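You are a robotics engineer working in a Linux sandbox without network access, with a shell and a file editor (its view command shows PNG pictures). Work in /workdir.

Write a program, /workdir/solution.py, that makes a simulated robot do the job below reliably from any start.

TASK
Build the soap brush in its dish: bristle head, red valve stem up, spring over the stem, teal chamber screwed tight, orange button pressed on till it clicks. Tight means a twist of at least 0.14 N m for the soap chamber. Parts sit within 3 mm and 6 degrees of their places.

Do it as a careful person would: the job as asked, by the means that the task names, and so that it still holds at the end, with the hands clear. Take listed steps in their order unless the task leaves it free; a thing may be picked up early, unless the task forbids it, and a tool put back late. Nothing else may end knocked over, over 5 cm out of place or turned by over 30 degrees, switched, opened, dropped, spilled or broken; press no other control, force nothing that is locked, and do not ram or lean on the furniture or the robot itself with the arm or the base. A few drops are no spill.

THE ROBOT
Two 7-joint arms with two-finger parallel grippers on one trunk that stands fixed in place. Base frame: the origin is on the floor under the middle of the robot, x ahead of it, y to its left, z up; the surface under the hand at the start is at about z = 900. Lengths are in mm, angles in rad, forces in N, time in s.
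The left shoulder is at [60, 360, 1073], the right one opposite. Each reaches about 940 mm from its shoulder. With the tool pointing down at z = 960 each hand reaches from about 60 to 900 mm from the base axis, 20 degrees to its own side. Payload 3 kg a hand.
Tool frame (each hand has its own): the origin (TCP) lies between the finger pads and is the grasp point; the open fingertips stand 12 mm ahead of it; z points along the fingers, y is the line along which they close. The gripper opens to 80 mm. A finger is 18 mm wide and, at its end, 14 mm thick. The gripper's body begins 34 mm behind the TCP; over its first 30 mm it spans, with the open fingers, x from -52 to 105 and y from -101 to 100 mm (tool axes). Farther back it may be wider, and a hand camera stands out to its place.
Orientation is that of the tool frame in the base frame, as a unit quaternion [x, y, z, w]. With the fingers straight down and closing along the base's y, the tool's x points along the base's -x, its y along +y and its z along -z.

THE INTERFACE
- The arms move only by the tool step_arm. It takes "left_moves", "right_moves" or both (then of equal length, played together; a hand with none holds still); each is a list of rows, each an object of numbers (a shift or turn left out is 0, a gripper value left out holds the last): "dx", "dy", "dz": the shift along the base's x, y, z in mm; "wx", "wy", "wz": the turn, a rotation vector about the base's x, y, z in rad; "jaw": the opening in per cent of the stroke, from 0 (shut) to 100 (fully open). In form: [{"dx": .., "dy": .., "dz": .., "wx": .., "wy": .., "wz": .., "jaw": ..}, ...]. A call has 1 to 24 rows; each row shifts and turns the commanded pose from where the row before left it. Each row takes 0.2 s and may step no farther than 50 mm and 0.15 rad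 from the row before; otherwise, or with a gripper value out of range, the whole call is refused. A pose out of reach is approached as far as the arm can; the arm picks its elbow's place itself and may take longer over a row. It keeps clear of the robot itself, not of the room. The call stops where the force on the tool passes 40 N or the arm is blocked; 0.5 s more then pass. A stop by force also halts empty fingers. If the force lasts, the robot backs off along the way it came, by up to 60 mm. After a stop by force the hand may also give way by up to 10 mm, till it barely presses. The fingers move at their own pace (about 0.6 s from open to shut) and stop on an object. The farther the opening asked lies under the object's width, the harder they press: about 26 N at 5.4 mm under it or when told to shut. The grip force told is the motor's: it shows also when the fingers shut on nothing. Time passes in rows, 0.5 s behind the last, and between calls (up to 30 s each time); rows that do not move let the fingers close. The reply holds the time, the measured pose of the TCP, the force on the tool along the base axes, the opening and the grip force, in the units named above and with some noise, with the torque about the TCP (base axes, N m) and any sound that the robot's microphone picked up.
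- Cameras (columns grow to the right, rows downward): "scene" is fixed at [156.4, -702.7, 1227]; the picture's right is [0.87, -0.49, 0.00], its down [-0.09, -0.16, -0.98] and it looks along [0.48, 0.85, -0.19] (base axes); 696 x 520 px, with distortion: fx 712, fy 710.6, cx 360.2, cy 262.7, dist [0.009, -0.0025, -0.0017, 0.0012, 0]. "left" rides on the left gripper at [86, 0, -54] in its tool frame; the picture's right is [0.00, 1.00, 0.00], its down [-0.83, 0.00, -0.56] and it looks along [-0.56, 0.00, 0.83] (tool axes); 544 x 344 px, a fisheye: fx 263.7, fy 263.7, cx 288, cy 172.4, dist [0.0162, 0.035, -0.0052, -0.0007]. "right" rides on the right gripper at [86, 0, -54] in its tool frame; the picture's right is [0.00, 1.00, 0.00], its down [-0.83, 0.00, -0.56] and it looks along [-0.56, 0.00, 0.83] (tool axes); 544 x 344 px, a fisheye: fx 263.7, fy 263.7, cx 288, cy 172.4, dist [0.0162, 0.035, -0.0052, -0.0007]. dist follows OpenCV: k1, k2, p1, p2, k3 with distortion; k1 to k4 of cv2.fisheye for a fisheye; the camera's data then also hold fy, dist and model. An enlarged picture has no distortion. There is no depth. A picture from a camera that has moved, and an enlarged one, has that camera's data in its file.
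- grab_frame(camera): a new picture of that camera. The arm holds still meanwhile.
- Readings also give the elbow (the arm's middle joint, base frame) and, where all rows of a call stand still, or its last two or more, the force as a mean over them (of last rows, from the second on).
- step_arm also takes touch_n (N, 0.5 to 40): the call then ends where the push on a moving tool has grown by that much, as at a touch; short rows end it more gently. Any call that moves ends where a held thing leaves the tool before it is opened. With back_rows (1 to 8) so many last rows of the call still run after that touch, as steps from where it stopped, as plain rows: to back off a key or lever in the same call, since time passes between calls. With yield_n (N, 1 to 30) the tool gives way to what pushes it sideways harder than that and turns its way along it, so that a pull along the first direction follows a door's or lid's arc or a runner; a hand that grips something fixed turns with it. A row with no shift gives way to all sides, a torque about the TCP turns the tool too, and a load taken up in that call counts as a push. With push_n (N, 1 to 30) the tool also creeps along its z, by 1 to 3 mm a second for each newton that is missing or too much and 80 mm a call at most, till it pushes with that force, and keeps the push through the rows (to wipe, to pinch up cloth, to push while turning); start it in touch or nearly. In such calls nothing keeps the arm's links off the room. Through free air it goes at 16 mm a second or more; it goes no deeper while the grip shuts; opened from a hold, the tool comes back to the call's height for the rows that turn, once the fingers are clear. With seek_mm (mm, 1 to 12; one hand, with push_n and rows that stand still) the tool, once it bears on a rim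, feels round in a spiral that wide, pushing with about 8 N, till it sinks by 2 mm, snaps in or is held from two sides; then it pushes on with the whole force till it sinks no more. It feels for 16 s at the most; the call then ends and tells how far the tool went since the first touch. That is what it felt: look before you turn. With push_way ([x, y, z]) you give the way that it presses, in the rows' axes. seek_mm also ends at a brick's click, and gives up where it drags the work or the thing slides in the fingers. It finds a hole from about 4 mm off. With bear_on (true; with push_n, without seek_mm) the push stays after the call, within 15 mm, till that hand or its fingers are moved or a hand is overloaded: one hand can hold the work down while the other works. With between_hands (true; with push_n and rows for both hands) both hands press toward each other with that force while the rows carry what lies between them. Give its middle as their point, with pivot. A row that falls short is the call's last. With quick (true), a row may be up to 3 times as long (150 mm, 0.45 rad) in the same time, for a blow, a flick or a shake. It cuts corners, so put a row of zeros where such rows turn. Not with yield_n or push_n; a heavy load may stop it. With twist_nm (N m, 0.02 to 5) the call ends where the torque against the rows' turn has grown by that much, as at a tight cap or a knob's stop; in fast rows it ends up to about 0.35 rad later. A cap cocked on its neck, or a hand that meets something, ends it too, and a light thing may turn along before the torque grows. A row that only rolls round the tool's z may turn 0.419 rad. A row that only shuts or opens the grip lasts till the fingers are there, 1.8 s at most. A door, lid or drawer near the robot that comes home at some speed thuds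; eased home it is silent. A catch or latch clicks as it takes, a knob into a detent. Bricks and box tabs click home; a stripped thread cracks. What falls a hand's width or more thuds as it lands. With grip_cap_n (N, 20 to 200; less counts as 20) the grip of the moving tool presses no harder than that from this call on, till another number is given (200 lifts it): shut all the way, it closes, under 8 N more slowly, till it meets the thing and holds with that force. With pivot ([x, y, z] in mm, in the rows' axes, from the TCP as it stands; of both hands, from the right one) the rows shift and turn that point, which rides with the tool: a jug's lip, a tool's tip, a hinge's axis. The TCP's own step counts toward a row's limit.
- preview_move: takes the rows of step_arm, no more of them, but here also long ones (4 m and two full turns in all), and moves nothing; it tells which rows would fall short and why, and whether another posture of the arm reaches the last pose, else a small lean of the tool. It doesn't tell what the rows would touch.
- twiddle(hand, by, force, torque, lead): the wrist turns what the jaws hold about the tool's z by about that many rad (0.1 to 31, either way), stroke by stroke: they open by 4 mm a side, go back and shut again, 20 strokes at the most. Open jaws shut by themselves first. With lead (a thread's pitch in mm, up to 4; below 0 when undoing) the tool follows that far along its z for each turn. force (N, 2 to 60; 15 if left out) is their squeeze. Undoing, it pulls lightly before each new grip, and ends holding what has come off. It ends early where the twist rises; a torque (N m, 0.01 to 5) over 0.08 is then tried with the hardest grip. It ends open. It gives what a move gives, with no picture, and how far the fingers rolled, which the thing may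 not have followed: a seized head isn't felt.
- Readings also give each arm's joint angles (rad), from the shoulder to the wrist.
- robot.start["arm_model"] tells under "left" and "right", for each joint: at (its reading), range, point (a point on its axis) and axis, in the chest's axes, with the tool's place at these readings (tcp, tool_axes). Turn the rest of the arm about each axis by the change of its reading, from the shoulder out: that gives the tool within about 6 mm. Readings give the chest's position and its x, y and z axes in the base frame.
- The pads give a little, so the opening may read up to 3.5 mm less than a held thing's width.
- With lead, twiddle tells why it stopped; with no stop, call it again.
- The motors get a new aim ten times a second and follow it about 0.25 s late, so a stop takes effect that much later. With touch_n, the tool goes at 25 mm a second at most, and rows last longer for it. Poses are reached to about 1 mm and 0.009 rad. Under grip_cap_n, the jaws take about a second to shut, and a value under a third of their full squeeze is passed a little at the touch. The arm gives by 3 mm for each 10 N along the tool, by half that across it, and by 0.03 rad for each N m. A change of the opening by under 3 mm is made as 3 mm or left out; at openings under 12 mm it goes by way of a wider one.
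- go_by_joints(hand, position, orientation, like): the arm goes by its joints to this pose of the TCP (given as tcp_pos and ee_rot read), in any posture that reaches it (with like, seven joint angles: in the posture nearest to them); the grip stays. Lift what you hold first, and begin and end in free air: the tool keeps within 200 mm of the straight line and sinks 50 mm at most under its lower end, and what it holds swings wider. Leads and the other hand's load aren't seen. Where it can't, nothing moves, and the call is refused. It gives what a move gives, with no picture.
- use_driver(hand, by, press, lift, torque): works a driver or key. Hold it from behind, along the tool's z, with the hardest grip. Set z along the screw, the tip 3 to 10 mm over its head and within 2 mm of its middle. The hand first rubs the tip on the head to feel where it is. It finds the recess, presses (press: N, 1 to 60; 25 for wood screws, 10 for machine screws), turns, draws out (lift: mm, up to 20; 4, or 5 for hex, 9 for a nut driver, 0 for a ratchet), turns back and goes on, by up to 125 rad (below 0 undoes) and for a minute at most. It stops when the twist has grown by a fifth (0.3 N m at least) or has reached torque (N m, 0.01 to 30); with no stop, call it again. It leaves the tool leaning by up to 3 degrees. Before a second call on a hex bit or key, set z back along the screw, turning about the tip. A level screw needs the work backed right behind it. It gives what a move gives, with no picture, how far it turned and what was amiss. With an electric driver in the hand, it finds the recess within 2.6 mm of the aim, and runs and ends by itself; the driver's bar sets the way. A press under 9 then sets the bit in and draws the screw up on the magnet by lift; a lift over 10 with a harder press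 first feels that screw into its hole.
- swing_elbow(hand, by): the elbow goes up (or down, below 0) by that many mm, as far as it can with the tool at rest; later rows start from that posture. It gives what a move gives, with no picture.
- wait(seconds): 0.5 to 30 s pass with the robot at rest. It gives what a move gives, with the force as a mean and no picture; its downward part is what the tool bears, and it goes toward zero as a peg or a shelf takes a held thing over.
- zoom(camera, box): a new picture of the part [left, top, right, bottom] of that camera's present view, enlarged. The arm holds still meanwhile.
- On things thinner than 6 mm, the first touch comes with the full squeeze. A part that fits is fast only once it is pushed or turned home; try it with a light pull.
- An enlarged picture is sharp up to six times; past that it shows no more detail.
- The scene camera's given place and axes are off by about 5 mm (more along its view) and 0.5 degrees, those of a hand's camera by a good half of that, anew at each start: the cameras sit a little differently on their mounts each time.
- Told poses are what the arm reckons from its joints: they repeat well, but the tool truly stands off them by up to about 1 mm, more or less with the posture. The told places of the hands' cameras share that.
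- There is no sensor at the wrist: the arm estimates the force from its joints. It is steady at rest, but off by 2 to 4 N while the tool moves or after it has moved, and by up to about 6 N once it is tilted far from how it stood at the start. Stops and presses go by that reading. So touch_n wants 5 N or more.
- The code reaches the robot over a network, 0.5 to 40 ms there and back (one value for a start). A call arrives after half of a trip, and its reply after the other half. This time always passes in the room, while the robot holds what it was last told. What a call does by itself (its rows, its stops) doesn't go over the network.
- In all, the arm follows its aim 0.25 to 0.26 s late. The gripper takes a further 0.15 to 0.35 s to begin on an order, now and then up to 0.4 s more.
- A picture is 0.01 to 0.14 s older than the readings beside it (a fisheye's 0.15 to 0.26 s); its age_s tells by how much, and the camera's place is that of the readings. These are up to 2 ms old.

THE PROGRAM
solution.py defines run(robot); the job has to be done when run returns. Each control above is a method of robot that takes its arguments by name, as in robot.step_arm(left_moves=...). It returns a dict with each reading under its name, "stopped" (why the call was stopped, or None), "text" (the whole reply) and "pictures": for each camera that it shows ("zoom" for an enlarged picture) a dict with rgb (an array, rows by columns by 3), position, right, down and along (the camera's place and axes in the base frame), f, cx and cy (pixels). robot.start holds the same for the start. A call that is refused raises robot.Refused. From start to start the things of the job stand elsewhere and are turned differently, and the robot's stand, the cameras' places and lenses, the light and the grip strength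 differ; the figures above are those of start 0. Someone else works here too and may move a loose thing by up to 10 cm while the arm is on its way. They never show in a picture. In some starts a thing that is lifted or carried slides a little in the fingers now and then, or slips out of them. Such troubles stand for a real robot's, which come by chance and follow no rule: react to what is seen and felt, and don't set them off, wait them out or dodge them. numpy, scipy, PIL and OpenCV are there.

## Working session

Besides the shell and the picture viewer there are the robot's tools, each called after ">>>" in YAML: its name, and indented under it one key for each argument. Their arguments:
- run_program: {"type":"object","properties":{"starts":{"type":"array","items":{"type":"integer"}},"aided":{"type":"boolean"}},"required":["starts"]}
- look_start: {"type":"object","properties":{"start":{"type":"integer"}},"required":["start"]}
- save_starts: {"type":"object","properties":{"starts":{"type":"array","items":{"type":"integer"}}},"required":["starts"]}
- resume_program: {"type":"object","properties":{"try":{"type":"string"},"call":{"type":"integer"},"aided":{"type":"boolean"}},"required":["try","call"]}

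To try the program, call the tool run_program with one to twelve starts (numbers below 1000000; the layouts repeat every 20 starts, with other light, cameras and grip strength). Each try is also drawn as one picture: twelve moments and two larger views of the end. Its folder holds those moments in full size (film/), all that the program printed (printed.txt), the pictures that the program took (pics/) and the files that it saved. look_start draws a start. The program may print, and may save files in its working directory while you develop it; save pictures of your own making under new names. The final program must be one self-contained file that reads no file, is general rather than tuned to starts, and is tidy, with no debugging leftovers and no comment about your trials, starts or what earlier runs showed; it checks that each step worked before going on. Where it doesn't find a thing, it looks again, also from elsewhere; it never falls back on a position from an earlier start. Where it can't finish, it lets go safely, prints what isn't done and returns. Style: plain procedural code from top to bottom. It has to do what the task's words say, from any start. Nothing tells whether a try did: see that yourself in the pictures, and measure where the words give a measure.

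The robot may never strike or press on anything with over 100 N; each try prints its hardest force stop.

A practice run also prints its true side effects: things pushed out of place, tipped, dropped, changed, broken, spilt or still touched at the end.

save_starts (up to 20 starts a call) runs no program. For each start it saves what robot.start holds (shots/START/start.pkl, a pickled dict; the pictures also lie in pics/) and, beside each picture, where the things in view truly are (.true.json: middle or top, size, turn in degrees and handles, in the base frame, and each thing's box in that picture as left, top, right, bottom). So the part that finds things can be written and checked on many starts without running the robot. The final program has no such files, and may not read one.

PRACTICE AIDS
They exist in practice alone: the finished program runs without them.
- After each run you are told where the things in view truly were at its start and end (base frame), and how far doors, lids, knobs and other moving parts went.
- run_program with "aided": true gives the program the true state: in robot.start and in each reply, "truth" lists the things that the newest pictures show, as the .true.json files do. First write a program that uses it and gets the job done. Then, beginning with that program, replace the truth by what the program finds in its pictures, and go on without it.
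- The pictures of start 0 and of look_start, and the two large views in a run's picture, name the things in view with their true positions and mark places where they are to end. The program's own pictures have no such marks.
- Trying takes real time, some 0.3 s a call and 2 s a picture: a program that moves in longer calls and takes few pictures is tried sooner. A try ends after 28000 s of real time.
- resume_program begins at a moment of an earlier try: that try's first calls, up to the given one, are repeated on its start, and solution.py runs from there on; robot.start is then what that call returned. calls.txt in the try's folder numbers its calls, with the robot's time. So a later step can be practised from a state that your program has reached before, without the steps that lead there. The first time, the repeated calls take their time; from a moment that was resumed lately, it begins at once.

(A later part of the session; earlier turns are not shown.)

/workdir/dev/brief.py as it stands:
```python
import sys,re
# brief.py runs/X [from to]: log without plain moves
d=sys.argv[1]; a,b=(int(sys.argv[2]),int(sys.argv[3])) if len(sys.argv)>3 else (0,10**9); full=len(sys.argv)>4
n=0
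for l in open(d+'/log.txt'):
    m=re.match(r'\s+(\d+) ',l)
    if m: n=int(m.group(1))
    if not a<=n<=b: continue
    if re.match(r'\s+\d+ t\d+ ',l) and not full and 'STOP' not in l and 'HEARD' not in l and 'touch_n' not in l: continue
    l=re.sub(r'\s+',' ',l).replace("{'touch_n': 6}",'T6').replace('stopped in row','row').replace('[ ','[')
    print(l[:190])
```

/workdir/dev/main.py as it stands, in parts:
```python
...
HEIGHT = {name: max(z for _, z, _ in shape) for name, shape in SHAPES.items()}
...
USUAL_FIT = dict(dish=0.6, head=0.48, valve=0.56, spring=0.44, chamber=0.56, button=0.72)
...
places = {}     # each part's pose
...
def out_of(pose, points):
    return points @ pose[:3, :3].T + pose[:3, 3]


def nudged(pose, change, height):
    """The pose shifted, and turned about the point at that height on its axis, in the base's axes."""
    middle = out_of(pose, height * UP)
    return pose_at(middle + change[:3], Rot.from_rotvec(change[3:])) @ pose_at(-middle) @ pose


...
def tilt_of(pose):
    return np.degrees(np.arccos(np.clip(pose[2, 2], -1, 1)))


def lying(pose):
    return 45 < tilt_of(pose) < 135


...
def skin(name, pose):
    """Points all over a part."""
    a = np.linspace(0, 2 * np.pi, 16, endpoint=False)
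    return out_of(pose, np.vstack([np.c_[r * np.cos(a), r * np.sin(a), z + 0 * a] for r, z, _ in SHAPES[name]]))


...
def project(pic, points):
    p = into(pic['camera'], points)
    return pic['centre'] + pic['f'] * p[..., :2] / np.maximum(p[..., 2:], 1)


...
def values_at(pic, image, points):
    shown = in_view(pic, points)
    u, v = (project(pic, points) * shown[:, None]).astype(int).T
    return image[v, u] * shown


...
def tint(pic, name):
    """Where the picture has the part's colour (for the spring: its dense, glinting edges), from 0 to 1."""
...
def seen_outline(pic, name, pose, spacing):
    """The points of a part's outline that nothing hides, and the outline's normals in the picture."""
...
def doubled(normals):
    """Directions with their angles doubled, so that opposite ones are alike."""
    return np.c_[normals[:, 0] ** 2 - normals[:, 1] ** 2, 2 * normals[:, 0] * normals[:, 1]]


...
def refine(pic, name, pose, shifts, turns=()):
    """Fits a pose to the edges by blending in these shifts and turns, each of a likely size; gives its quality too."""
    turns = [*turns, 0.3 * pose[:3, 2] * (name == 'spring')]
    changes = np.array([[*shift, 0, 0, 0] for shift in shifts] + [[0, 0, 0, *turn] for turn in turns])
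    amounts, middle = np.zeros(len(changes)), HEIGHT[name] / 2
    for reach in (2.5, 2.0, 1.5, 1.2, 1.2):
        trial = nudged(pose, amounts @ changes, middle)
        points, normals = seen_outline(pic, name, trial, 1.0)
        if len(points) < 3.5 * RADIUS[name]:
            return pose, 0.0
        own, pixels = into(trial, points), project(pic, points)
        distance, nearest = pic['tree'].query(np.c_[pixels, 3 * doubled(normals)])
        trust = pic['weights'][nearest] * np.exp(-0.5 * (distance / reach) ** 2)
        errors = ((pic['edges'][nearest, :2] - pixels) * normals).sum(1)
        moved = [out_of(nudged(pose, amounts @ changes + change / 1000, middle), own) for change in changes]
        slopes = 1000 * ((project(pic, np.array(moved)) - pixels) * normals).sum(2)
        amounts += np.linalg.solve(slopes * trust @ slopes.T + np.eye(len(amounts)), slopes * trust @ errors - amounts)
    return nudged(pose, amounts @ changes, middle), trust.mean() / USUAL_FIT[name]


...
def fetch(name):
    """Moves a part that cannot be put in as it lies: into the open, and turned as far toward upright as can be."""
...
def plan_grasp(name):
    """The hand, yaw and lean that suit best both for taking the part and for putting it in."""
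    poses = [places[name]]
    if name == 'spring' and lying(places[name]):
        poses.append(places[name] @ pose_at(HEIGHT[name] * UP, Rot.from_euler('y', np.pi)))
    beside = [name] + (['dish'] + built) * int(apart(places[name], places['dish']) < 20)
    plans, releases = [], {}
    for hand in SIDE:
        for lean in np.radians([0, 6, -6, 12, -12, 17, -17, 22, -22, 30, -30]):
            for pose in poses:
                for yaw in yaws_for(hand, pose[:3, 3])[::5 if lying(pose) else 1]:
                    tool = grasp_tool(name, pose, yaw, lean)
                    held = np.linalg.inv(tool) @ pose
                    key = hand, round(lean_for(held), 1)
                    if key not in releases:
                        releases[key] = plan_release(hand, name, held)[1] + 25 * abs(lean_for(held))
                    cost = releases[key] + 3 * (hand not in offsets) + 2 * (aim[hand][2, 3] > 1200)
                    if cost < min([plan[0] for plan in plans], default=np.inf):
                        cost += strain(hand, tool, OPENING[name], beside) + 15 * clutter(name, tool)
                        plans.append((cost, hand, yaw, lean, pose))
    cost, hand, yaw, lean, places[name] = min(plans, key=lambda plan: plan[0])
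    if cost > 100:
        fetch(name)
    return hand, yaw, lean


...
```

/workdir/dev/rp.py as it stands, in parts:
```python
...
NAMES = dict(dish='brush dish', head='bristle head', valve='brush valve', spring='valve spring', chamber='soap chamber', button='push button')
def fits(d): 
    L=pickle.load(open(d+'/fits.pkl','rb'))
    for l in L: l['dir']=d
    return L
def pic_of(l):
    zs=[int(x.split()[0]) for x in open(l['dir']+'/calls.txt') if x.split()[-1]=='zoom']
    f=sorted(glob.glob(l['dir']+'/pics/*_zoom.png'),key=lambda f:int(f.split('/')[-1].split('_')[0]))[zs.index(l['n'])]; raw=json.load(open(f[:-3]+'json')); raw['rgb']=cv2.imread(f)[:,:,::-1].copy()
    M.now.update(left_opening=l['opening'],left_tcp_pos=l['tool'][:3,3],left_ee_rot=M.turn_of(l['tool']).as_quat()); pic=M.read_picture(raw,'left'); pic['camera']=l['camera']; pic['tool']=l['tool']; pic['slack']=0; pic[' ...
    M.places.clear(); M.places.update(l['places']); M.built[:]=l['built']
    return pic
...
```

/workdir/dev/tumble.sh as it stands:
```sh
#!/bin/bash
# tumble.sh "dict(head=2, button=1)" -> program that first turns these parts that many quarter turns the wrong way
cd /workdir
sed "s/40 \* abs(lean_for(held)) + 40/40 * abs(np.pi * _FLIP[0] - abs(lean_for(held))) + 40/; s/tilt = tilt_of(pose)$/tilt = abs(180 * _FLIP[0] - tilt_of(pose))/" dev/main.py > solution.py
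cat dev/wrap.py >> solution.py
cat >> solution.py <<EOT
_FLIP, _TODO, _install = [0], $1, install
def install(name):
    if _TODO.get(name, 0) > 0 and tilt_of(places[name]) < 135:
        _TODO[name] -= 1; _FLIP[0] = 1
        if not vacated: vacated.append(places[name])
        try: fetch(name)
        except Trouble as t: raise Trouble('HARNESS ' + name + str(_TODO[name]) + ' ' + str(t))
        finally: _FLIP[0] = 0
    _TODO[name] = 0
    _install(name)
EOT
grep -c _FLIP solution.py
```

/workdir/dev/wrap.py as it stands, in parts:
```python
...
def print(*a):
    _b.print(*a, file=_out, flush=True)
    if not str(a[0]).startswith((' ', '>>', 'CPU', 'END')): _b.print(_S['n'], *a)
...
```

>>> run_program:
  starts: [5]
  aided: true

```text
start 5: the program ran to its end; ended at 1454 s after 726 calls; force stops 0; side effects: none; picture: runs/033_start5/film.png
truly, at the start (base frame, mm): brush dish middle [392.0, 21.0, 908.0], turned -114.0 degrees; bristle head middle [615.0, -84.0, 923.0], turned 119.0 degrees; brush valve middle [540.0, 4.0, 922.0], turned 78.0 degrees; valve spring middle [488.0, 84.0, 912.0], turned 30.0 degrees; soap chamber middle [501.0, -68.0, 926.0], turned 152.0 degrees; push button middle [541.0, -134.0, 912.0], turned 50.0 degrees; kitchen scale tare button middle [584.0, 119.0, 919.0], slid to -0.0 (shut 0.0, open 2.0); kitchen scale middle [601.0, 219.0, 909.0], turned -42.0 degrees; knob middle [749.0, 425.0, 1175.0], turned -45.0 degrees; kitchen roll middle [749.0, 425.0, 1024.0], turned -45.0 degrees
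truly, at the end (base frame, mm): brush dish middle [392.0, 21.0, 908.0], turned -115.0 degrees; bristle head middle [393.0, 19.0, 928.0], turned -130.0 degrees; brush valve middle [393.0, 20.0, 961.0], turned 52.0 degrees; valve spring middle [393.0, 20.0, 969.0], turned 40.0 degrees; soap chamber middle [393.0, 19.0, 965.0], turned 140.0 degrees; push button middle [538.0, 0.0, 920.0], turned -128.0 degrees; kitchen scale tare button middle [584.0, 119.0, 919.0], slid to -0.0 (shut 0.0, open 2.0); dish cloth middle [755.0, 16.0, 904.0], its own corners [[621.0, 16.0, 903.0], [755.0, -117.0, 904.0], [886.0, 18.0, 903.0], [754.0, 146.0, 903.0]], 100% lying open; kitchen scale middle [601.0, 219.0, 909.0], turned -42.0 degrees; blender speed dial middle [861.0, 112.0, 985.0], turned to 0.0 degrees (shut 0.0, open 120.0); blender jug middle [944.0, 159.0, 1153.0], turned -45.0 degrees; mug of coffee middle [902.0, -138.0, 947.0], turned -75.0 degrees; milk jug middle [799.0, 269.0, 950.0], turned -135.0 degrees; blender lid middle [926.0, 177.0, 1262.0], turned -45.0 degrees
truly, parts that move: kitchen scale tare button slides from 0 (shut) to 2 (open) mm: -0 at the start, -0 to -0 on the way, -0 at the end; blender speed dial turns from 0 (shut) to 120 (open) degrees: 0 at the start, 0 to 0 on the way, 0 at the end; dial turns from 0 (shut) to 355 (open) degrees: 0 at the start, 0 to 0 on the way, 0 at the end; left crockery cupboard door turns from 0 (shut) to 100 (open) degrees: 0 at the start, 0 to 0 on the way, 0 at the end
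23 Trouble: HARNESS head1 the head has to be laid down anew.
50 Trouble: HARNESS head0 the head is not where it was seen.
58 Trouble: the head is not where it was seen.
73 Trouble: the head is not where it was seen.
137 Trouble: HARNESS chamber1 the chamber has to be laid down anew.
161 Trouble: HARNESS chamber0 the chamber has to be laid down anew.
184 Trouble: the chamber has to be laid down anew.
262 Trouble: HARNESS button1 the button has to be laid down anew.
286 Trouble: HARNESS button0 the button has to be laid down anew.
311 Trouble: the button has to be laid down anew.
373 Trouble: the button does not go in.
448 Trouble: the button does not go in.
521 Trouble: the button does not go in.
595 Trouble: the button does not go in.
656 Trouble: the button does not go in.
718 Trouble: the button does not go in.
718 Not done: button not in place, button not clicked.
```

```bash
cd /workdir && python3 dev/brief.py runs/033_start5 10 375 | cut -c1-170
```

```text
 11 spot dish q0.96 [391.7 19.5 894.6 t0.0] true [392 21 900-916 t0] 0.5s 
>> fetch head 
 14 fit_resting dish q1.00 [390.2 20.5 899.4 t0.0] true [392 21 900-916 t0] 0.6s 
 16 fit_resting dish q0.87 [391.3 19.1 899.0 t0.0] true [392 21 900-916 t0] 0.6s 
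 18 fit_resting dish q0.99 [393.3 20.2 899.0 t0.0] true [392 21 900-916 t0] 0.5s 
 20 fit_resting head q1.03 [615.0 -84.7 900.0 t0.0] true [615 -84 900-946 t0] 0.1s 
 22 t47 r n12 T6 [615.6 -84.5 923.1] yaw11 lean30.3 o80.0 F[1.2 -1. -1.7] Tz-0.07 
Trouble: HARNESS head1 the head has to be laid down anew. 
>> free_hands 
 26 t59 r n17 T6 [615.9 -84.7 935.6] yaw86 lean35.1 o52.8 F[-1.6 -0.8 -0.8] Tz0.0 
>> review 
 30 fit_resting dish q0.97 [391.9 20.8 900.0 t0.0] true [392 21 900-916 t0] 0.1s 
 31 fit_askew head q0.12 [386.4 7.4 913.8 t25.3] true [620 -97 894-961 t92] 3.3s 
>> search 
 34 spot head q0.65 [619.7 -97.4 927.9 t90.0] true [620 -97 894-961 t92] 9.6s 
 35 spot head q0.65 [542.1 -240.3 927.9 t90.0] true [620 -97 894-961 t92] 10.0s 
 36 spot head q0.58 [490.7 -180.3 927.9 t90.0] true [620 -97 894-961 t92] 11.7s 
 37 spot head q0.57 [737.6 -89.2 941.9 t129.0] true [620 -97 894-961 t92] 9.4s 
 38 spot head q0.52 [670.9 -23.3 941.9 t129.0] true [620 -97 894-961 t92] 9.8s 
 40 spot head q0.66 [619.7 -97.5 927.9 t90.0] true [620 -97 894-961 t92] 12.2s 
 43 spot head q0.51 [574.6 109.1 941.9 t129.0] true [620 -97 894-961 t92] 12.4s 
 44 spot head q0.67 [434.5 -182.2 941.9 t129.0] true [620 -97 894-961 t92] 13.3s 
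 48 spot head q0.51 [574.4 109.1 941.9 t129.0] true [620 -97 894-961 t92] 10.6s 
>> fetch head 
 50 fit_resting head q0.12 [447.7 -168.3 941.9 t129.0] true [620 -97 894-961 t92] 0.2s 
Trouble: HARNESS head0 the head is not where it was seen. 
>> free_hands 
>> review 
 52 fit_resting dish q0.98 [391.7 20.6 900.0 t0.0] true [392 21 900-916 t0] 0.1s 
 53 fit_askew head q0.12 [384.7 6.9 915.8 t24.9] true [620 -97 894-961 t92] 3.0s 
>> search 
 55 spot head q0.96 [421.0 -263.9 927.9 t90.0] true [620 -97 894-961 t92] 8.5s 
>> pick head 
 58 fit_resting head q0.17 [427.7 -247.9 927.9 t90.0] true [620 -97 894-961 t92] 0.6s 
Trouble: the head is not where it was seen. 
>> free_hands 
>> review 
 60 fit_resting dish q0.97 [391.8 20.7 900.0 t0.0] true [392 21 900-916 t0] 0.1s 
 61 fit_askew head q0.11 [385.7 7.1 914.3 t25.1] true [620 -97 894-961 t92] 2.8s 
>> search 
 64 spot head q0.94 [432.6 -169.6 941.9 t129.0] true [620 -97 894-961 t92] 7.1s 
>> pick head 
>> fetch head 
 67 fit_resting dish q0.95 [393.4 22.2 894.4 t0.0] true [392 21 900-916 t0] 0.5s 
 69 fit_resting dish q1.01 [393.2 19.2 894.3 t0.0] true [392 21 900-916 t0] 0.5s 
 71 fit_resting dish q1.04 [390.3 18.8 894.3 t0.0] true [392 21 900-916 t0] 0.5s 
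 73 fit_resting head q0.32 [423.9 -181.8 941.9 t129.0] true [620 -97 894-961 t92] 0.5s 
Trouble: the head is not where it was seen. 
>> free_hands 
>> review 
 76 fit_resting dish q1.08 [391.3 20.6 900.0 t0.0] true [392 21 900-916 t0] 0.1s 
 77 fit_askew head q0.12 [383.5 28.6 905.0 t0.0] true [620 -97 894-961 t92] 2.9s 
>> search 
 79 spot head q0.56 [408.6 -228.3 941.9 t129.0] true [620 -97 894-961 t92] 6.5s 
 80 spot head q0.58 [351.1 -285.5 941.9 t129.0] true [620 -97 894-961 t92] 10.3s 
 81 spot head q0.50 [280.0 -80.4 927.9 t90.0] true [620 -97 894-961 t92] 4.7s 
 82 spot head q0.80 [616.7 -97.2 927.9 t90.0] true [620 -97 894-961 t92] 10.1s 
>> pick head 
 86 fit_resting head q0.78 [619.9 -97.6 926.6 t90.0] true [620 -97 894-961 t92] 0.7s 
 88 t348 r n11 T6 [619.3 -107.5 927.3] yaw86 lean29.9 o73.6 F[-2.7 -0.1 -0.3] Tz-0.02 
>> put head 
 93 fit_held head q0.83 [333.5 32.8 966.2 t0.0] true [333 33 965-1013 t2] held [-28.1 -0.2 17.5] guess [-28.1 0. 17.1] 0.1s 
 93 fit_near dish q1.07 [391.2 20.9 900.0 t0.0] true [392 21 900-916 t0] 0.1s 
 96 t363 r n9 T6 [390. 21.7 938.9] yaw169 lean60.1 o52.0 F[-0.4 4. 2.2] Tz-0.13 STOP row 9 (right 
 99 fit_askew head q0.97 [390.8 21.7 905.0 t0.0] true [391 22 905-951 t0] 0.1s 
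>> pick valve 
 104 fit_resting valve q1.30 [540.1 4.1 900.0 t0.0] true [540 4 900-944 t0] 0.1s 
 106 t380 r n9 T6 [539.8 4.1 934.8] yaw37 lean0.5 o27.6 F[0. 0.6 -1.5] Tz0.17 
>> put valve 
 110 fit_held valve q1.00 [390.6 21.1 972.9 t0.5] true [390 21 973-1017 t1] held [-0.3 -0.3 34.8] guess [-0.3 0. 34.8] 0.0s 
 110 fit_near head q1.12 [391.3 21.3 905.0 t0.0] true [391 22 905-951 t0] 0.1s 
 112 t389 r n9 T6 [390.9 21.3 973.9] yaw49 lean0.4 o7.2 F[0.4 -0.2 0. ] Tz0.05 STOP row 9 (right 
 115 fit_askew valve q1.18 [391.2 21.3 939.0 t0.0] true [391 22 939-983 t0] 0.1s 
>> pick spring 
 118 fit_resting spring q1.20 [488.5 83.5 900.0 t0.0] true [488 84 900-924 t0] 0.2s 
 120 fit_resting spring q1.20 [488.7 83.2 900.0 t0.0] true [488 84 900-924 t0] 0.2s 
 122 t406 r n18 T6 [488.5 83. 921.2] yaw1 lean0.3 o24.0 F[-0.1 0.2 -1.4] Tz0.08 
>> put spring 
 126 fit_held spring q0.91 [391.1 21.0 1005.2 t0.2] true [391 21 1005-1029 t0] held [-0.3 -0.2 21.2] guess [-0.3 0. 21.3] 0.1s 
 126 fit_near valve q1.04 [391.2 21.2 939.0 t0.0] true [391 22 939-983 t0] 0.1s 
 128 t416 r n14 T6 [391.7 21.8 978.1] yaw49 lean0.1 o14.0 F[-0.3 1.3 -0.2] Tz0.08 STOP row 14 (right 
 131 fit_askew spring q0.91 [390.4 20.5 957.0 t0.0] true [391 21 957-981 t0] 0.1s 
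>> fetch chamber 
 134 fit_resting chamber q1.00 [501.1 -68.2 900.0 t0.0] true [501 -68 900-952 t0] 0.1s 
 136 t437 l n17 T6 [501. -70. 928.4] yaw-104 lean45.2 o80.0 F[-0.3 -1.9 0.5] Tz-0.06 
Trouble: HARNESS chamber1 the chamber has to be laid down anew. 
>> free_hands 
 140 t452 l n24 T6 [540.9 4.7 934.7] yaw-51 lean34.9 o50.8 F[-0.2 0.3 -0.6] Tz-0.01 
 141 t453 l n1 T6 [540.8 4.8 932. ] yaw-51 lean35.0 o50.8 F[-0.2 -0.3 1.3] Tz0.04 
>> review 
 147 fit_resting dish q1.14 [391.0 20.9 900.0 t0.0] true [392 21 900-916 t0] 0.1s 
 148 fit_askew head q0.90 [390.4 21.2 905.0 t0.0] true [391 21 905-951 t0] 0.1s 
 149 fit_askew valve q0.81 [390.4 21.2 939.0 t0.0] true [391 21 939-983 t0] 0.1s 
 150 fit_askew spring q0.99 [390.4 21.2 957.0 t0.0] true [391 21 957-981 t0] 0.1s 
 151 fit_askew chamber q0.00 [387.5 24.2 945.0 t0.0] true [542 6 895-957 t90] 2.5s 
>> search 
 154 spot chamber q0.94 [540.1 5.7 926.0 t90.0] true [542 6 895-957 t90] 3.1s 
>> fetch chamber 
 158 fit_resting chamber q0.91 [541.6 4.9 926.0 t90.0] true [542 6 895-957 t90] 0.2s 
 160 t485 r n17 T6 [544.3 1.2 930.3] yaw-55 lean45.4 o80.0 F[-2.1 0.1 -3. ] Tz-0.01 
Trouble: HARNESS chamber0 the chamber has to be laid down anew. 
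>> free_hands 
 164 t502 r n24 T6 [539. 4.7 937.9] yaw37 lean35.0 o50.8 F[-2.3 1.4 0.2] Tz-0.11 
 165 t502 r n1 T6 [539.4 4.4 935.6] yaw37 lean35.1 o50.8 F[-2.2 1.2 2.6] Tz0.0 
>> review 
 171 fit_resting dish q1.21 [391.8 20.9 900.0 t0.0] true [392 21 900-916 t0] 0.1s 
 172 fit_askew head q1.10 [391.0 21.1 905.0 t0.0] true [391 21 905-951 t0] 0.1s 
 173 fit_askew valve q0.95 [390.9 21.1 939.0 t0.0] true [391 21 939-983 t0] 0.1s 
 174 fit_askew spring q0.99 [390.8 21.0 957.0 t0.0] true [391 21 957-981 t0] 0.1s 
 175 fit_askew chamber q0.00 [388.3 18.0 945.0 t0.0] true [537 6 900-952 t180] 2.6s 
>> search 
 178 spot chamber q1.17 [537.7 5.5 952.0 t180.0] true [537 6 900-952 t180] 2.6s 
>> pick chamber 
>> fetch chamber 
 181 fit_resting chamber q0.75 [537.6 5.5 952.0 t180.0] true [537 6 900-952 t180] 0.2s 
 183 t535 l n17 T6 [539.8 0.8 931.2] yaw-67 lean45.1 o79.6 F[-1.5 -0.1 0.7] Tz-0.08 
Trouble: the chamber has to be laid down anew. 
>> free_hands 
 187 t549 l n24 T6 [487.9 82.4 937.9] yaw-108 lean35.2 o51.2 F[1.1 0.9 -0.4] Tz-0.06 
 188 t550 l n1 T6 [487.9 82.7 934.1] yaw-108 lean35.3 o51.2 F[1. 1.7 0.8] Tz-0.04 
>> review 
 194 fit_resting dish q1.04 [391.1 21.5 900.0 t0.0] true [392 21 900-916 t0] 0.1s 
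 195 fit_askew head q0.87 [390.5 21.6 905.0 t0.0] true [391 21 905-951 t0] 0.1s 
 196 fit_askew valve q0.84 [390.4 21.5 939.0 t0.0] true [391 21 939-983 t0] 0.0s 
 197 fit_askew spring q0.92 [390.3 21.6 957.0 t0.0] true [391 21 957-981 t0] 0.1s 
 198 fit_askew chamber q0.00 [387.5 24.5 945.0 t0.0] true [490 86 892-960 t90] 3.0s 
>> search 
 201 spot chamber q0.96 [487.3 86.3 926.0 t90.0] true [490 86 892-960 t90] 2.0s 
>> pick chamber 
 204 fit_resting chamber q1.02 [489.5 85.6 926.0 t90.0] true [490 86 892-960 t90] 0.2s 
 206 t578 l n18 T6 [488.1 83.1 926.1] yaw72 lean22.1 o72.0 F[0.5 0.4 0.8] Tz0.08 
>> put chamber 
 212 fit_held chamber q0.95 [296.5 -3.6 1004.0 t0.3] true [297 -3 1004-1056 t0] held [-26.8 0.2 11.2] guess [-26.8 0. 10.9] 0.1s 
 212 fit_near head q0.75 [391.6 21.8 905.0 t0.0] true [391 21 905-951 t0] 0.1s 
 215 t599 l n18 T6 [391.4 21.9 974.3] yaw-166 lean67.9 o51.2 F[-0.1 0.8 0.6] Tz0.01 STOP row 18 (left 
 219 fit_askew chamber q0.90 [391.9 22.0 945.0 t0.0] true [391 22 945-997 t0] 0.1s 
>> screw 
 223 fit_resting chamber q0.93 [391.4 21.8 945.4 t0.0] true [391 22 945-997 t0] 0.2s 
 225 t616 l n10 T6 [390.8 21.3 974.3] yaw41 lean0.5 o72.0 F[-1.1 0.7 0.3] Tz-0.16 
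 246 t672 l n24 {'push_n': 25, 'twist_nm': 0.22} [391.4 21.2 966.9] yaw35 lean0.5 o51.6 F[0.2 -0.2 1.5] Tz-0.02 STOP row 3 (left h 
 248 t675 l n24 {'push_n': 25, 'twist_nm': 0.22} [392.1 21.4 966.8] yaw28 lean0.5 o51.6 F[0.7 0.8 2.8] Tz-0.02 STOP row 4 (left h 
 253 fit_resting chamber q0.97 [391.6 21.4 939.7 t0.0] true [392 21 939-991 t0] 0.2s 
>> centre 1.2 
 254 fit_resting dish q1.16 [391.8 20.3 900.0 t0.0] true [392 21 900-916 t0] 0.1s 
 255 fit_resting chamber q0.96 [391.7 21.4 939.7 t0.0] true [392 21 939-991 t0] 0.1s 
>> fetch button 
 259 fit_resting button q1.27 [541.5 -134.4 900.0 t0.0] true [541 -134 900-923 t0] 0.0s 
 261 t698 r n21 T6 [538.9 -131.7 916.4] yaw145 lean45.1 o56.8 F[0. 3.1 0.7] Tz-0.01 
Trouble: HARNESS button1 the button has to be laid down anew. 
>> free_hands 
 265 t715 r n24 T6 [614.1 -84.8 936.8] yaw27 lean34.7 o36.8 F[-2.5 1. 0.7] Tz0.05 
 266 t716 r n1 T6 [614.1 -84.9 932.7] yaw27 lean34.7 o36.8 F[-2.7 1.6 0.9] Tz0.05 
>> review 
 271 fit_resting dish q1.21 [392.4 20.3 900.0 t0.0] true [392 21 900-916 t0] 0.1s 
 272 fit_askew head q1.43 [392.2 21.3 905.0 t0.0] true [392 21 905-951 t0] 0.1s 
 273 fit_askew chamber q1.19 [392.0 20.9 939.7 t0.0] true [392 21 939-991 t0] 0.1s 
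 274 fit_askew button q0.00 [391.9 20.9 986.0 t0.0] true [615 -86 896-943 t90] 1.1s 
>> search 
 277 spot button q1.14 [615.0 -86.9 920.0 t90.0] true [615 -86 896-943 t90] 1.2s 
>> centre 1.2 
 279 fit_resting dish q1.21 [392.3 20.4 900.0 t0.0] true [392 21 900-916 t0] 0.1s 
 280 fit_resting chamber q1.17 [391.8 21.0 939.7 t0.0] true [392 21 939-991 t0] 0.1s 
>> fetch button 
 283 fit_resting button q1.11 [615.2 -86.7 920.0 t90.0] true [615 -86 896-943 t90] 0.1s 
 285 t744 r n21 T6 [615.2 -86.8 919.4] yaw26 lean29.8 o56.8 F[0.9 0.2 -3.3] Tz0.11 
Trouble: HARNESS button0 the button has to be laid down anew. 
>> free_hands 
 289 t758 r n24 T6 [615.4 -84.1 936.2] yaw26 lean35.2 o36.8 F[-3.3 1. 1.2] Tz0.05 
 290 t759 r n1 T6 [615.4 -83.9 932. ] yaw26 lean35.2 o36.8 F[-3.1 1.8 1.2] Tz-0.09 
>> review 
 295 fit_resting dish q1.20 [392.4 20.5 900.0 t0.0] true [392 21 900-916 t0] 0.1s 
 296 fit_askew head q1.45 [392.2 21.4 905.0 t0.0] true [392 21 905-951 t0] 0.1s 
 297 fit_askew chamber q1.20 [392.0 21.1 939.7 t0.0] true [392 21 939-991 t0] 0.1s 
 298 fit_askew button q0.00 [391.9 21.0 986.0 t0.0] true [609 -87 900-924 t180] 0.8s 
>> search 
 301 spot button q0.96 [609.9 -87.9 923.5 t180.0] true [609 -87 900-924 t180] 0.8s 
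>> centre 1.2 
 303 fit_resting dish q1.20 [392.4 20.5 900.0 t0.0] true [392 21 900-916 t0] 0.1s 
 304 fit_resting chamber q1.18 [392.0 20.9 939.7 t0.0] true [392 21 939-991 t0] 0.2s 
>> pick button 
>> fetch button 
 307 fit_resting button q0.91 [609.1 -87.6 923.5 t180.0] true [609 -87 900-924 t180] 0.1s 
 310 t793 r n21 T6 [603.6 -84.8 914.8] yaw147 lean45.2 o56.8 F[-0.6 3.2 0.1] Tz0.04 
Trouble: the button has to be laid down anew. 
>> free_hands 
 314 t808 r n24 T6 [540.7 4.1 936.1] yaw142 lean35.0 o36.8 F[-1.4 -0.8 -1.7] Tz0.0 
 315 t809 r n1 T6 [540.7 4.4 931.9] yaw142 lean35.0 o36.8 F[-1.6 -0.6 -2.4] Tz0.07 
>> review 
 320 fit_resting dish q1.20 [392.5 20.2 900.0 t0.0] true [392 21 900-916 t0] 0.1s 
 321 fit_askew head q1.41 [392.4 21.1 905.0 t0.0] true [392 21 905-951 t0] 0.1s 
 322 fit_askew chamber q1.16 [392.3 20.9 939.7 t0.0] true [392 21 939-991 t0] 0.1s 
 323 fit_askew button q0.00 [392.2 20.8 986.0 t0.0] true [540 1 896-943 t90] 1.0s 
>> search 
 326 spot button q0.99 [540.9 1.1 920.0 t90.0] true [540 1 896-943 t90] 1.2s 
>> centre 1.2 
 328 fit_resting dish q1.19 [392.3 20.5 900.0 t0.0] true [392 21 900-916 t0] 0.1s 
 329 fit_resting chamber q1.18 [391.9 21.0 939.7 t0.0] true [392 21 939-991 t0] 0.1s 
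>> pick button 
 332 fit_resting button q1.10 [539.9 1.3 920.0 t90.0] true [540 1 896-943 t90] 0.2s 
 334 t836 r n20 T6 [538.5 2.3 919.7] yaw-38 lean11.9 o54.0 F[-0.8 0.8 0.2] Tz0.14 
>> put button 
 340 fit_held button q0.71 [333.3 32.7 1037.1 t5.9] true [334 33 1035-1059 t0] held [-11.8 -0.2 1.1] guess [-13.2 -0. 2.5] 0.6s 
 340 fit_near chamber q1.15 [391.5 21.5 939.7 t0.0] true [392 21 939-991 t0] 0.1s 
 343 t854 r n7 T6 [391.5 21.3 1001.6] yaw169 lean83.8 o38.4 F[-3.9 4.5 1.5] Tz-0.24 STOP row 7 (right 
 346 fit_held button q0.76 [324.5 35.0 1041.9 t0.1] true [325 35 1038-1066 t6] held [-11.8 -0.2 1.2] guess [-11.8 -0.2 1.1] 0.0s 
 346 fit_near chamber q1.20 [391.7 21.6 939.7 t0.0] true [392 21 939-991 t0] 0.1s 
 349 t862 r n7 T6 [392. 21.1 1001.6] yaw169 lean83.9 o38.4 F[-4. 5.3 1.6] Tz-0.32 STOP row 7 (right 
 352 fit_held button q0.76 [324.1 34.9 1042.5 t0.1] true [324 35 1038-1066 t6] held [-11.8 -0.2 1.2] guess [-11.8 -0.2 1.2] 0.1s 
 352 fit_near chamber q1.20 [392.1 21.6 939.7 t0.0] true [393 21 939-991 t0] 0.1s 
 355 t870 r n7 T6 [391.3 21.5 1001.4] yaw169 lean83.8 o38.4 F[-3.8 5.6 3. ] Tz-0.27 STOP row 7 (right 
 358 fit_held button q0.76 [324.6 35.1 1041.8 t0.1] true [325 35 1037-1066 t6] held [-11.8 -0.2 1.2] guess [-11.8 -0.2 1.2] 0.1s 
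 358 fit_near chamber q1.21 [391.1 21.4 939.7 t0.0] true [392 22 939-991 t0] 0.1s 
 361 t878 r n7 T6 [392.2 21. 1001.3] yaw169 lean83.9 o38.4 F[-2.6 5.3 1.7] Tz-0.23 STOP row 7 (right 
 364 fit_held button q0.77 [322.9 34.3 1041.9 t0.1] true [323 34 1038-1066 t6] held [-11.8 -0.2 1.2] guess [-11.8 -0.2 1.2] 0.1s 
 364 fit_near chamber q1.18 [391.9 21.1 939.7 t0.0] true [393 21 939-991 t0] 0.1s 
 367 t886 r n7 T6 [389.3 21.5 1001.5] yaw169 lean83.8 o38.4 F[-3.2 4.7 1.2] Tz-0.26 STOP row 7 (right 
 370 fit_held button q0.76 [324.5 34.4 1041.9 t0.1] true [325 34 1037-1066 t6] held [-11.8 -0.2 1.2] guess [-11.8 -0.2 1.2] 0.0s 
 370 fit_near chamber q1.27 [389.4 21.7 939.7 t0.0] true [390 22 939-991 t0] 0.1s 
 373 t894 r n7 T6 [392.5 20.3 1003.8] yaw169 lean83.8 o38.4 F[-3.7 5.2 1.9] Tz-0.28 STOP row 6 (right 
Trouble: the button does not go in. 
>> free_hands 
```

```bash
cd /workdir && python3 dev/rp.py runs/033_start5 34 35 44 55 64 82 86 37
```

```text
(no output)
```

View /tmp/a.png

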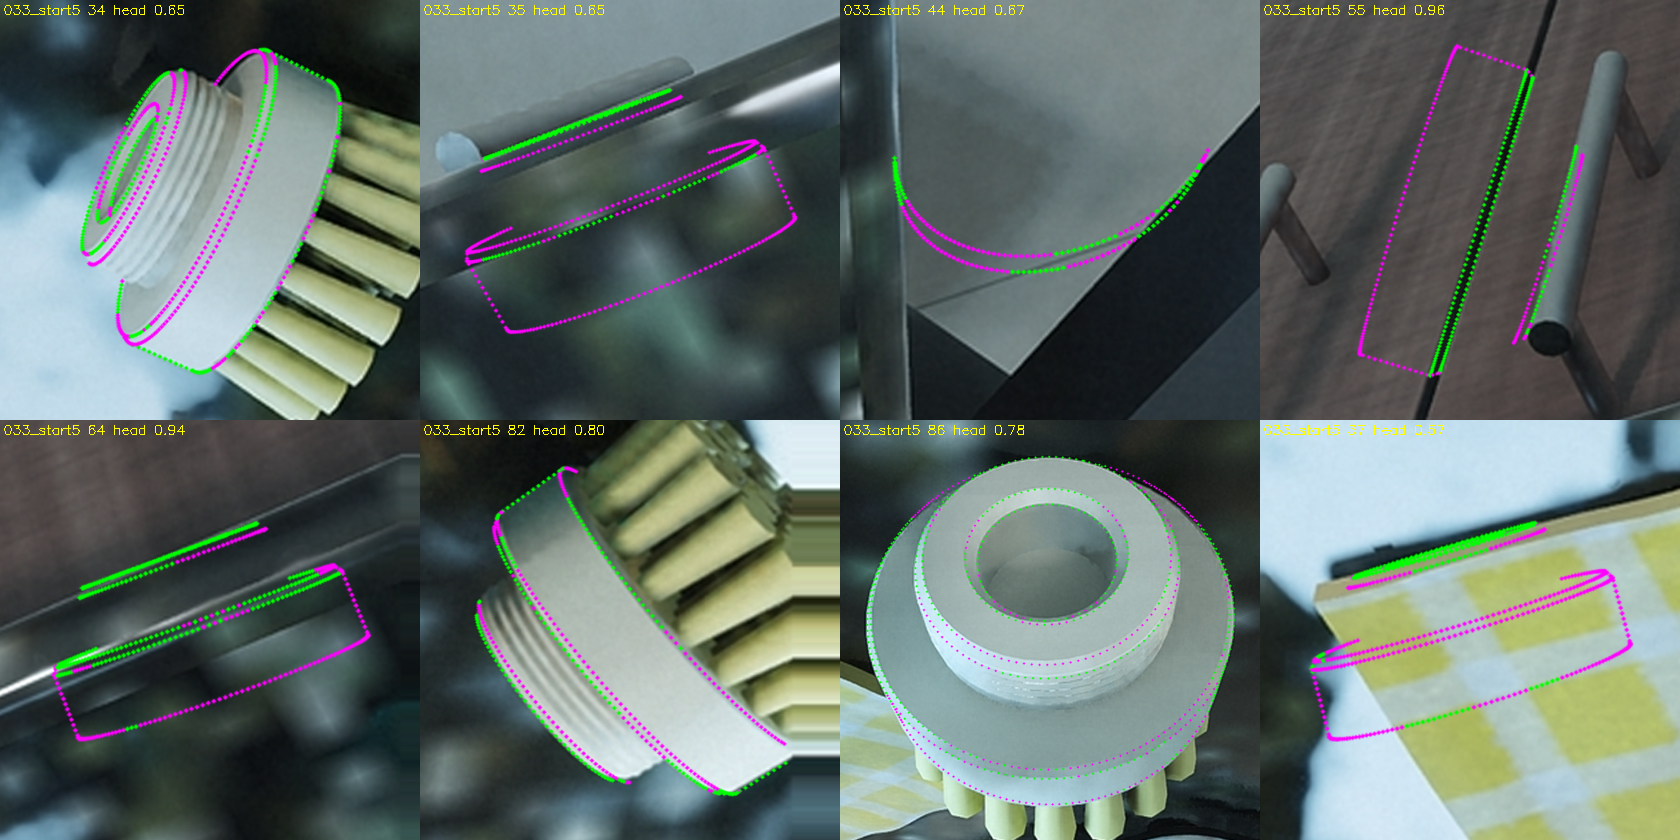

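```bash
cd /workdir && cat > dev/skew.py <<'E'
import sys; sys.path.insert(0,'dev')
from rp import *
import collections
R=collections.defaultdict(list)
for d in sys.argv[1:]:
    try: L=fits(d)
    except Exception as e: continue
    last=None
    for l in L:
        if l['pose'] is None or l['q']<0.48: continue
        t=l['truth'].get(NAMES[l['name']])
        if not t: continue
        if l['f']!='spot' and np.random.rand()<0.6 and M.tilt_of(l['pose'])<20: continue
        try: pic=pic_of(l)
        except Exception as e: continue
        name,pose=l['name'],l['pose']
        mid=M.out_of(pose,M.HEIGHT[name]/2*M.UP)
        ok=np.hypot(*(mid[:2]-np.array(t['centre'][:2])))<(14 if l['f']=='spot' else 5)
        P,N=M.seen_outline(pic,name,pose,1.0)
        if len(P)<5: continue
        px=M.project(pic,P); dd,i=pic['tree'].query(np.c_[px,3*M.doubled(N)]); w=pic['weights'][i]*np.exp(-.5*(dd/1.2)**2)
        skew=np.linalg.norm(w@M.doubled(N))/w.sum()
        sk=M.skin(name,pose); sk=mid+0.8*(sk-mid)
        fill=M.values_at(pic,M.tint(pic,name),sk).mean()
        R[name].append((ok,l['q'],skew,fill,len(P),M.tilt_of(pose),l['f'],d[5:],l['n']))
pickle.dump(dict(R),open('/tmp/skew.pkl','wb'))
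for name,r in R.items():
    T=[x for x in r if x[0]]; F=[x for x in r if not x[0]]
    print(name,len(T),'true skew pct',np.percentile([x[2] for x in T],[50,90,99,100]),'fill',np.percentile([x[3] for x in T],[0,1,10,50]),'n',np.percentile([x[4] for x in T],[0,10,50]))
    for x in sorted(T,key=lambda x:-x[2])[:3]: print('   T q%.2f skew%.2f fill%.2f n%d t%.0f'%x[1:6],*x[6:])
    for x in sorted(F,key=lambda x:-x[1])[:14]: print('   F q%.2f skew%.2f fill%.2f n%d t%.0f'%x[1:6],*x[6:])
E
time python3 dev/skew.py runs/031_* runs/032_* runs/033_* runs/030_* runs/029_*
```

```text
valve 77 true skew pct [0.36 0.48 0.57 0.65] fill [0.54 0.62 0.89 0.99] n [ 97. 108. 204.]
   T q1.04 skew0.65 fill0.72 n159 t0 fit_near 029_start14 105
   T q1.05 skew0.54 fill1.00 n210 t0 spot 031_start27 15
   T q1.10 skew0.54 fill0.92 n176 t0 spot 031_start28 3
   F q0.82 skew0.18 fill0.61 n169 t90 spot 029_start5 65
   F q0.55 skew0.15 fill0.62 n161 t90 fit_resting 029_start5 79
   F q0.55 skew0.04 fill0.62 n161 t90 fit_resting 029_start5 68
   F q0.53 skew0.03 fill0.62 n161 t90 fit_resting 029_start5 101
   F q0.52 skew0.12 fill0.62 n161 t90 fit_resting 029_start5 90
spring 37 true skew pct [0.31 0.44 0.75 0.87] fill [0.61 0.63 0.77 1.  ] n [322.  340.2 350. ]
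   T q0.82 skew0.87 fill0.98 n360 t90 spot 031_start28 109
   T q1.15 skew0.54 fill1.00 n356 t90 spot 029_start14 93
   T q0.87 skew0.48 fill0.95 n354 t90 fit_resting 031_start28 114
   F q0.89 skew0.97 fill0.00 n360 t90 spot 031_start38 21
   F q0.86 skew0.98 fill0.00 n360 t90 spot 031_start38 106
   F q0.84 skew0.98 fill0.53 n358 t90 spot 031_start38 95
   F q0.82 skew0.98 fill0.08 n360 t90 spot 031_start38 84
   F q0.79 skew0.98 fill0.04 n362 t90 spot 031_start38 20
   F q0.77 skew0.99 fill0.08 n360 t90 spot 031_start38 82
   F q0.74 skew0.98 fill0.40 n360 t90 spot 031_start38 83
   F q0.58 skew0.97 fill0.50 n318 t90 spot 031_start38 19
head 83 true skew pct [0.1  0.2  0.46 0.53] fill [0.04 0.04 0.65 0.96] n [178.  372.2 658. ]
   T q0.80 skew0.53 fill0.82 n365 t90 spot 033_start5 82
   T q0.65 skew0.45 fill0.95 n599 t90 spot 033_start5 34
   T q0.66 skew0.35 fill0.94 n597 t90 spot 033_start5 40
   F q0.96 skew1.00 fill0.98 n383 t90 spot 033_start5 55
   F q0.94 skew0.99 fill0.69 n559 t129 spot 033_start5 64
   F q0.67 skew0.38 fill1.00 n178 t129 spot 033_start5 44
   F q0.65 skew0.99 fill0.97 n557 t90 spot 033_start5 35
   F q0.58 skew0.06 fill0.16 n643 t0 spot 031_start22 4
   F q0.58 skew0.99 fill0.94 n487 t90 spot 033_start5 36
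   F q0.58 skew0.99 fill1.00 n405 t129 spot 033_start5 80
   F q0.57 skew0.95 fill0.66 n563 t129 spot 033_start5 37
   F q0.56 skew0.06 fill0.17 n643 t0 spot 030_start2 4
   F q0.56 skew0.99 fill1.00 n399 t129 spot 033_start5 79
   F q0.55 skew0.07 fill0.20 n653 t0 spot 031_start29 4
   F q0.52 skew0.93 fill0.69 n509 t129 spot 033_start5 38
   F q0.51 skew0.86 fill0.75 n389 t129 spot 033_start5 43
   F q0.51 skew0.86 fill0.74 n389 t129 spot 033_start5 48
chamber 111 true skew pct [0.07 0.24 0.33 0.37] fill [0.18 0.22 0.35 0.93] n [210. 264. 523.]
   T q0.96 skew0.37 fill1.00 n375 t90 spot 033_start5 201
   T q0.87 skew0.33 fill0.98 n493 t90 fit_resting 032_start5 117
   T q1.06 skew0.32 fill0.39 n272 t0 fit_resting 031_start27 139
dish 88 true skew pct [0.15 0.22 0.32 0.34] fill [0.31 0.31 0.34 0.98] n [460.  466.7 525. ]
   T q0.63 skew0.34 fill1.00 n684 t0 spot 031_start34 4
   T q1.09 skew0.32 fill0.98 n561 t0 spot 031_start22 6
   T q0.92 skew0.30 fill0.98 n559 t0 fit_near 032_start5 59
   F q1.18 skew0.20 fill0.34 n386 t0 fit_resting 031_start22 113
button 67 true skew pct [0.15 0.34 0.59 0.6 ] fill [0.86 0.86 0.96 1.  ] n [105.  123.2 153. ]
   T q0.74 skew0.60 fill0.98 n120 t0 fit_held 031_start37 114
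   T q0.80 skew0.58 fill0.98 n122 t0 fit_held 029_start14 174
   T q0.80 skew0.49 fill0.97 n124 t0 fit_held 031_start28 201
real	0m39.421s
user	0m38.971s
sys	0m1.318s
```

```bash
cd /workdir && python3 - <<'E'
s=open('dev/main.py').read()
s=s.replace('''    return nudged(pose, amounts @ changes, middle), trust.mean() / USUAL_FIT[name]
''','''    # Edges that all run one way, as those of furniture do, prove nothing.
    variety = 1 - np.linalg.norm(trust @ doubled(normals)) / (trust.sum() + 1e-9)
    return nudged(pose, amounts @ changes, middle), trust.mean() / USUAL_FIT[name] * min(variety / 0.15, 1)
''')
s=s.replace('''    if cost > 100:
        fetch(name)
''','''    if cost > 100 or name == 'button' and lying(places[name]):
        fetch(name)
''')
open('dev/main.py','w').write(s)
E
dev/tumble.sh "dict(head=2,button=2)"
```

```text
5
```

>>> run_program:
  starts: [14,5]
  aided: true

```text
start 14: the program ran to its end; ended at 418 s after 131 calls; force stops 0; side effects: none; picture: runs/034_start14/film.png
truly, at the start (base frame, mm): brush dish middle [560.0, -165.0, 908.0], turned -47.0 degrees; bristle head middle [413.0, 92.0, 923.0], turned -18.0 degrees; brush valve middle [462.0, 33.0, 922.0], turned 74.0 degrees; valve spring middle [529.0, -35.0, 912.0], turned 128.0 degrees; soap chamber middle [625.0, -44.0, 926.0], turned -22.0 degrees; push button middle [476.0, -71.0, 912.0], turned 75.0 degrees; kitchen scale tare button middle [584.0, 118.0, 919.0], slid to -0.0 (shut 0.0, open 2.0); kitchen scale middle [601.0, 219.0, 909.0], turned -42.0 degrees; dish cloth middle [755.0, 16.0, 904.0], its own corners [[621.0, 16.0, 903.0], [755.0, -118.0, 904.0], [886.0, 18.0, 903.0], [755.0, 146.0, 903.0]], 100% lying open; kitchen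 roll middle [750.0, 424.0, 1024.0], turned -45.0 degrees; milk jug middle [799.0, 269.0, 950.0], turned -135.0 degrees; blender speed dial middle [861.0, 111.0, 985.0], turned to 0.0 degrees (shut 0.0, open 120.0)
truly, at the end (base frame, mm): brush dish middle [560.0, -165.0, 908.0], turned -47.0 degrees; bristle head middle [412.0, 91.0, 923.0], turned 54.0 degrees; brush valve middle [462.0, 33.0, 922.0], turned 74.0 degrees; valve spring middle [529.0, -35.0, 912.0], turned 128.0 degrees; soap chamber middle [625.0, -44.0, 926.0], turned -22.0 degrees; push button middle [476.0, -71.0, 912.0], turned 75.0 degrees
truly, parts that move: kitchen scale tare button slides from 0 (shut) to 2 (open) mm: -0 at the start, -0 to -0 on the way, -0 at the end; blender speed dial turns from 0 (shut) to 120 (open) degrees: 0 at the start, 0 to 0 on the way, 0 at the end; dial turns from 0 (shut) to 355 (open) degrees: 0 at the start, 0 to 0 on the way, 0 at the end
19 Trouble: HARNESS head1 the head has to be laid down anew.
44 Trouble: HARNESS head0 the head has to be laid down anew.
60 Trouble: the head is not where it was seen.
68 Trouble: the head is not where it was seen.
90 Trouble: the head is not where it was seen.
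95 Trouble: the left hand did not get there (stopped in row 21 (left hand): the arm was blocked (forearm on something outside); the commanded pose is now the measured one).
99 Trouble: the left hand did not get there (stopped in row 21 (left hand): the arm was blocked (forearm on something outside); the commanded pose is now the measured one).
103 Trouble: the left hand did not get there (stopped in row 21 (left hand): the arm was blocked (forearm on something outside); the commanded pose is now the measured one).
107 Trouble: the left hand did not get there (stopped in row 21 (left hand): the arm was blocked (forearm on something outside); the commanded pose is now the measured one).
111 Trouble: the left hand did not get there (stopped in row 22 (left hand): the arm was blocked (forearm on something outside); the commanded pose is now the measured one).
115 Trouble: the left hand did not get there (stopped in row 22 (left hand): the arm was blocked (forearm on something outside); the commanded pose is now the measured one).
119 Trouble: the left hand did not get there (stopped in row 22 (left hand): the arm was blocked (forearm on something outside); the commanded pose is now the measured one).
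123 Trouble: the left hand did not get there (stopped in row 22 (left hand): the arm was blocked (forearm on something outside); the commanded pose is now the measured one).
127 Trouble: the left hand did not get there (stopped in row 22 (left hand): the arm was blocked (forearm on something outside); the commanded pose is now the measured one).
131 Trouble: the left hand did not get there (stopped in row 22 (left hand): the arm was blocked (forearm on something outside); the commanded pose is now the measured one).
131 Not done: head not in place, valve not in place, spring not in place, chamber not in place, button not in place, chamber not tight, button not clicked.

start 5: the program ran to its end; ended at 623 s after 317 calls; force stops 0; side effects: none; picture: runs/034_start5/film.png
truly, at the start (base frame, mm): brush dish middle [392.0, 21.0, 908.0], turned -114.0 degrees; bristle head middle [615.0, -84.0, 923.0], turned 119.0 degrees; brush valve middle [540.0, 4.0, 922.0], turned 78.0 degrees; valve spring middle [488.0, 84.0, 912.0], turned 30.0 degrees; soap chamber middle [501.0, -68.0, 926.0], turned 152.0 degrees; push button middle [541.0, -134.0, 912.0], turned 50.0 degrees; kitchen scale tare button middle [584.0, 119.0, 919.0], slid to -0.0 (shut 0.0, open 2.0); kitchen scale middle [601.0, 219.0, 909.0], turned -42.0 degrees; knob middle [749.0, 425.0, 1175.0], turned -45.0 degrees; kitchen roll middle [749.0, 425.0, 1024.0], turned -45.0 degrees
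truly, at the end (base frame, mm): brush dish middle [392.0, 21.0, 908.0], turned -115.0 degrees; bristle head middle [392.0, 20.0, 928.0], turned -138.0 degrees; brush valve middle [392.0, 20.0, 961.0], turned 80.0 degrees; valve spring middle [391.0, 19.0, 969.0], turned 119.0 degrees; soap chamber middle [392.0, 20.0, 965.0], turned -178.0 degrees; push button middle [392.0, 20.0, 997.0], turned 168.0 degrees; kitchen scale tare button middle [584.0, 119.0, 919.0], slid to -0.0 (shut 0.0, open 2.0); kitchen scale middle [601.0, 219.0, 909.0], turned -42.0 degrees; kitchen roll middle [749.0, 425.0, 1024.0], turned -45.0 degrees; dish cloth middle [755.0, 16.0, 904.0], its own corners [[621.0, 16.0, 903.0], [755.0, -117.0, 904.0], [886.0, 18.0, 903.0], [754.0, 146.0, 903.0]], 100% lying open
truly, parts that move: kitchen scale tare button slides from 0 (shut) to 2 (open) mm: -0 at the start, -0 to -0 on the way, -0 at the end; blender speed dial turns from 0 (shut) to 120 (open) degrees: 0 at the start, 0 to 0 on the way, 0 at the end; dial turns from 0 (shut) to 355 (open) degrees: 0 at the start, 0 to 0 on the way, 0 at the end; left crockery cupboard door turns from 0 (shut) to 100 (open) degrees: 0 at the start, 0 to 0 on the way, 0 at the end
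23 Trouble: HARNESS head1 the head has to be laid down anew.
39 Trouble: HARNESS head0 the head has to be laid down anew.
55 Trouble: the head has to be laid down anew.
71 Trouble: the head has to be laid down anew.
203 Trouble: HARNESS button1 the button has to be laid down anew.
227 Trouble: HARNESS button0 the button has to be laid down anew.
252 Trouble: the button has to be laid down anew.
276 Trouble: the button has to be laid down anew.
316 The brush is built.
```

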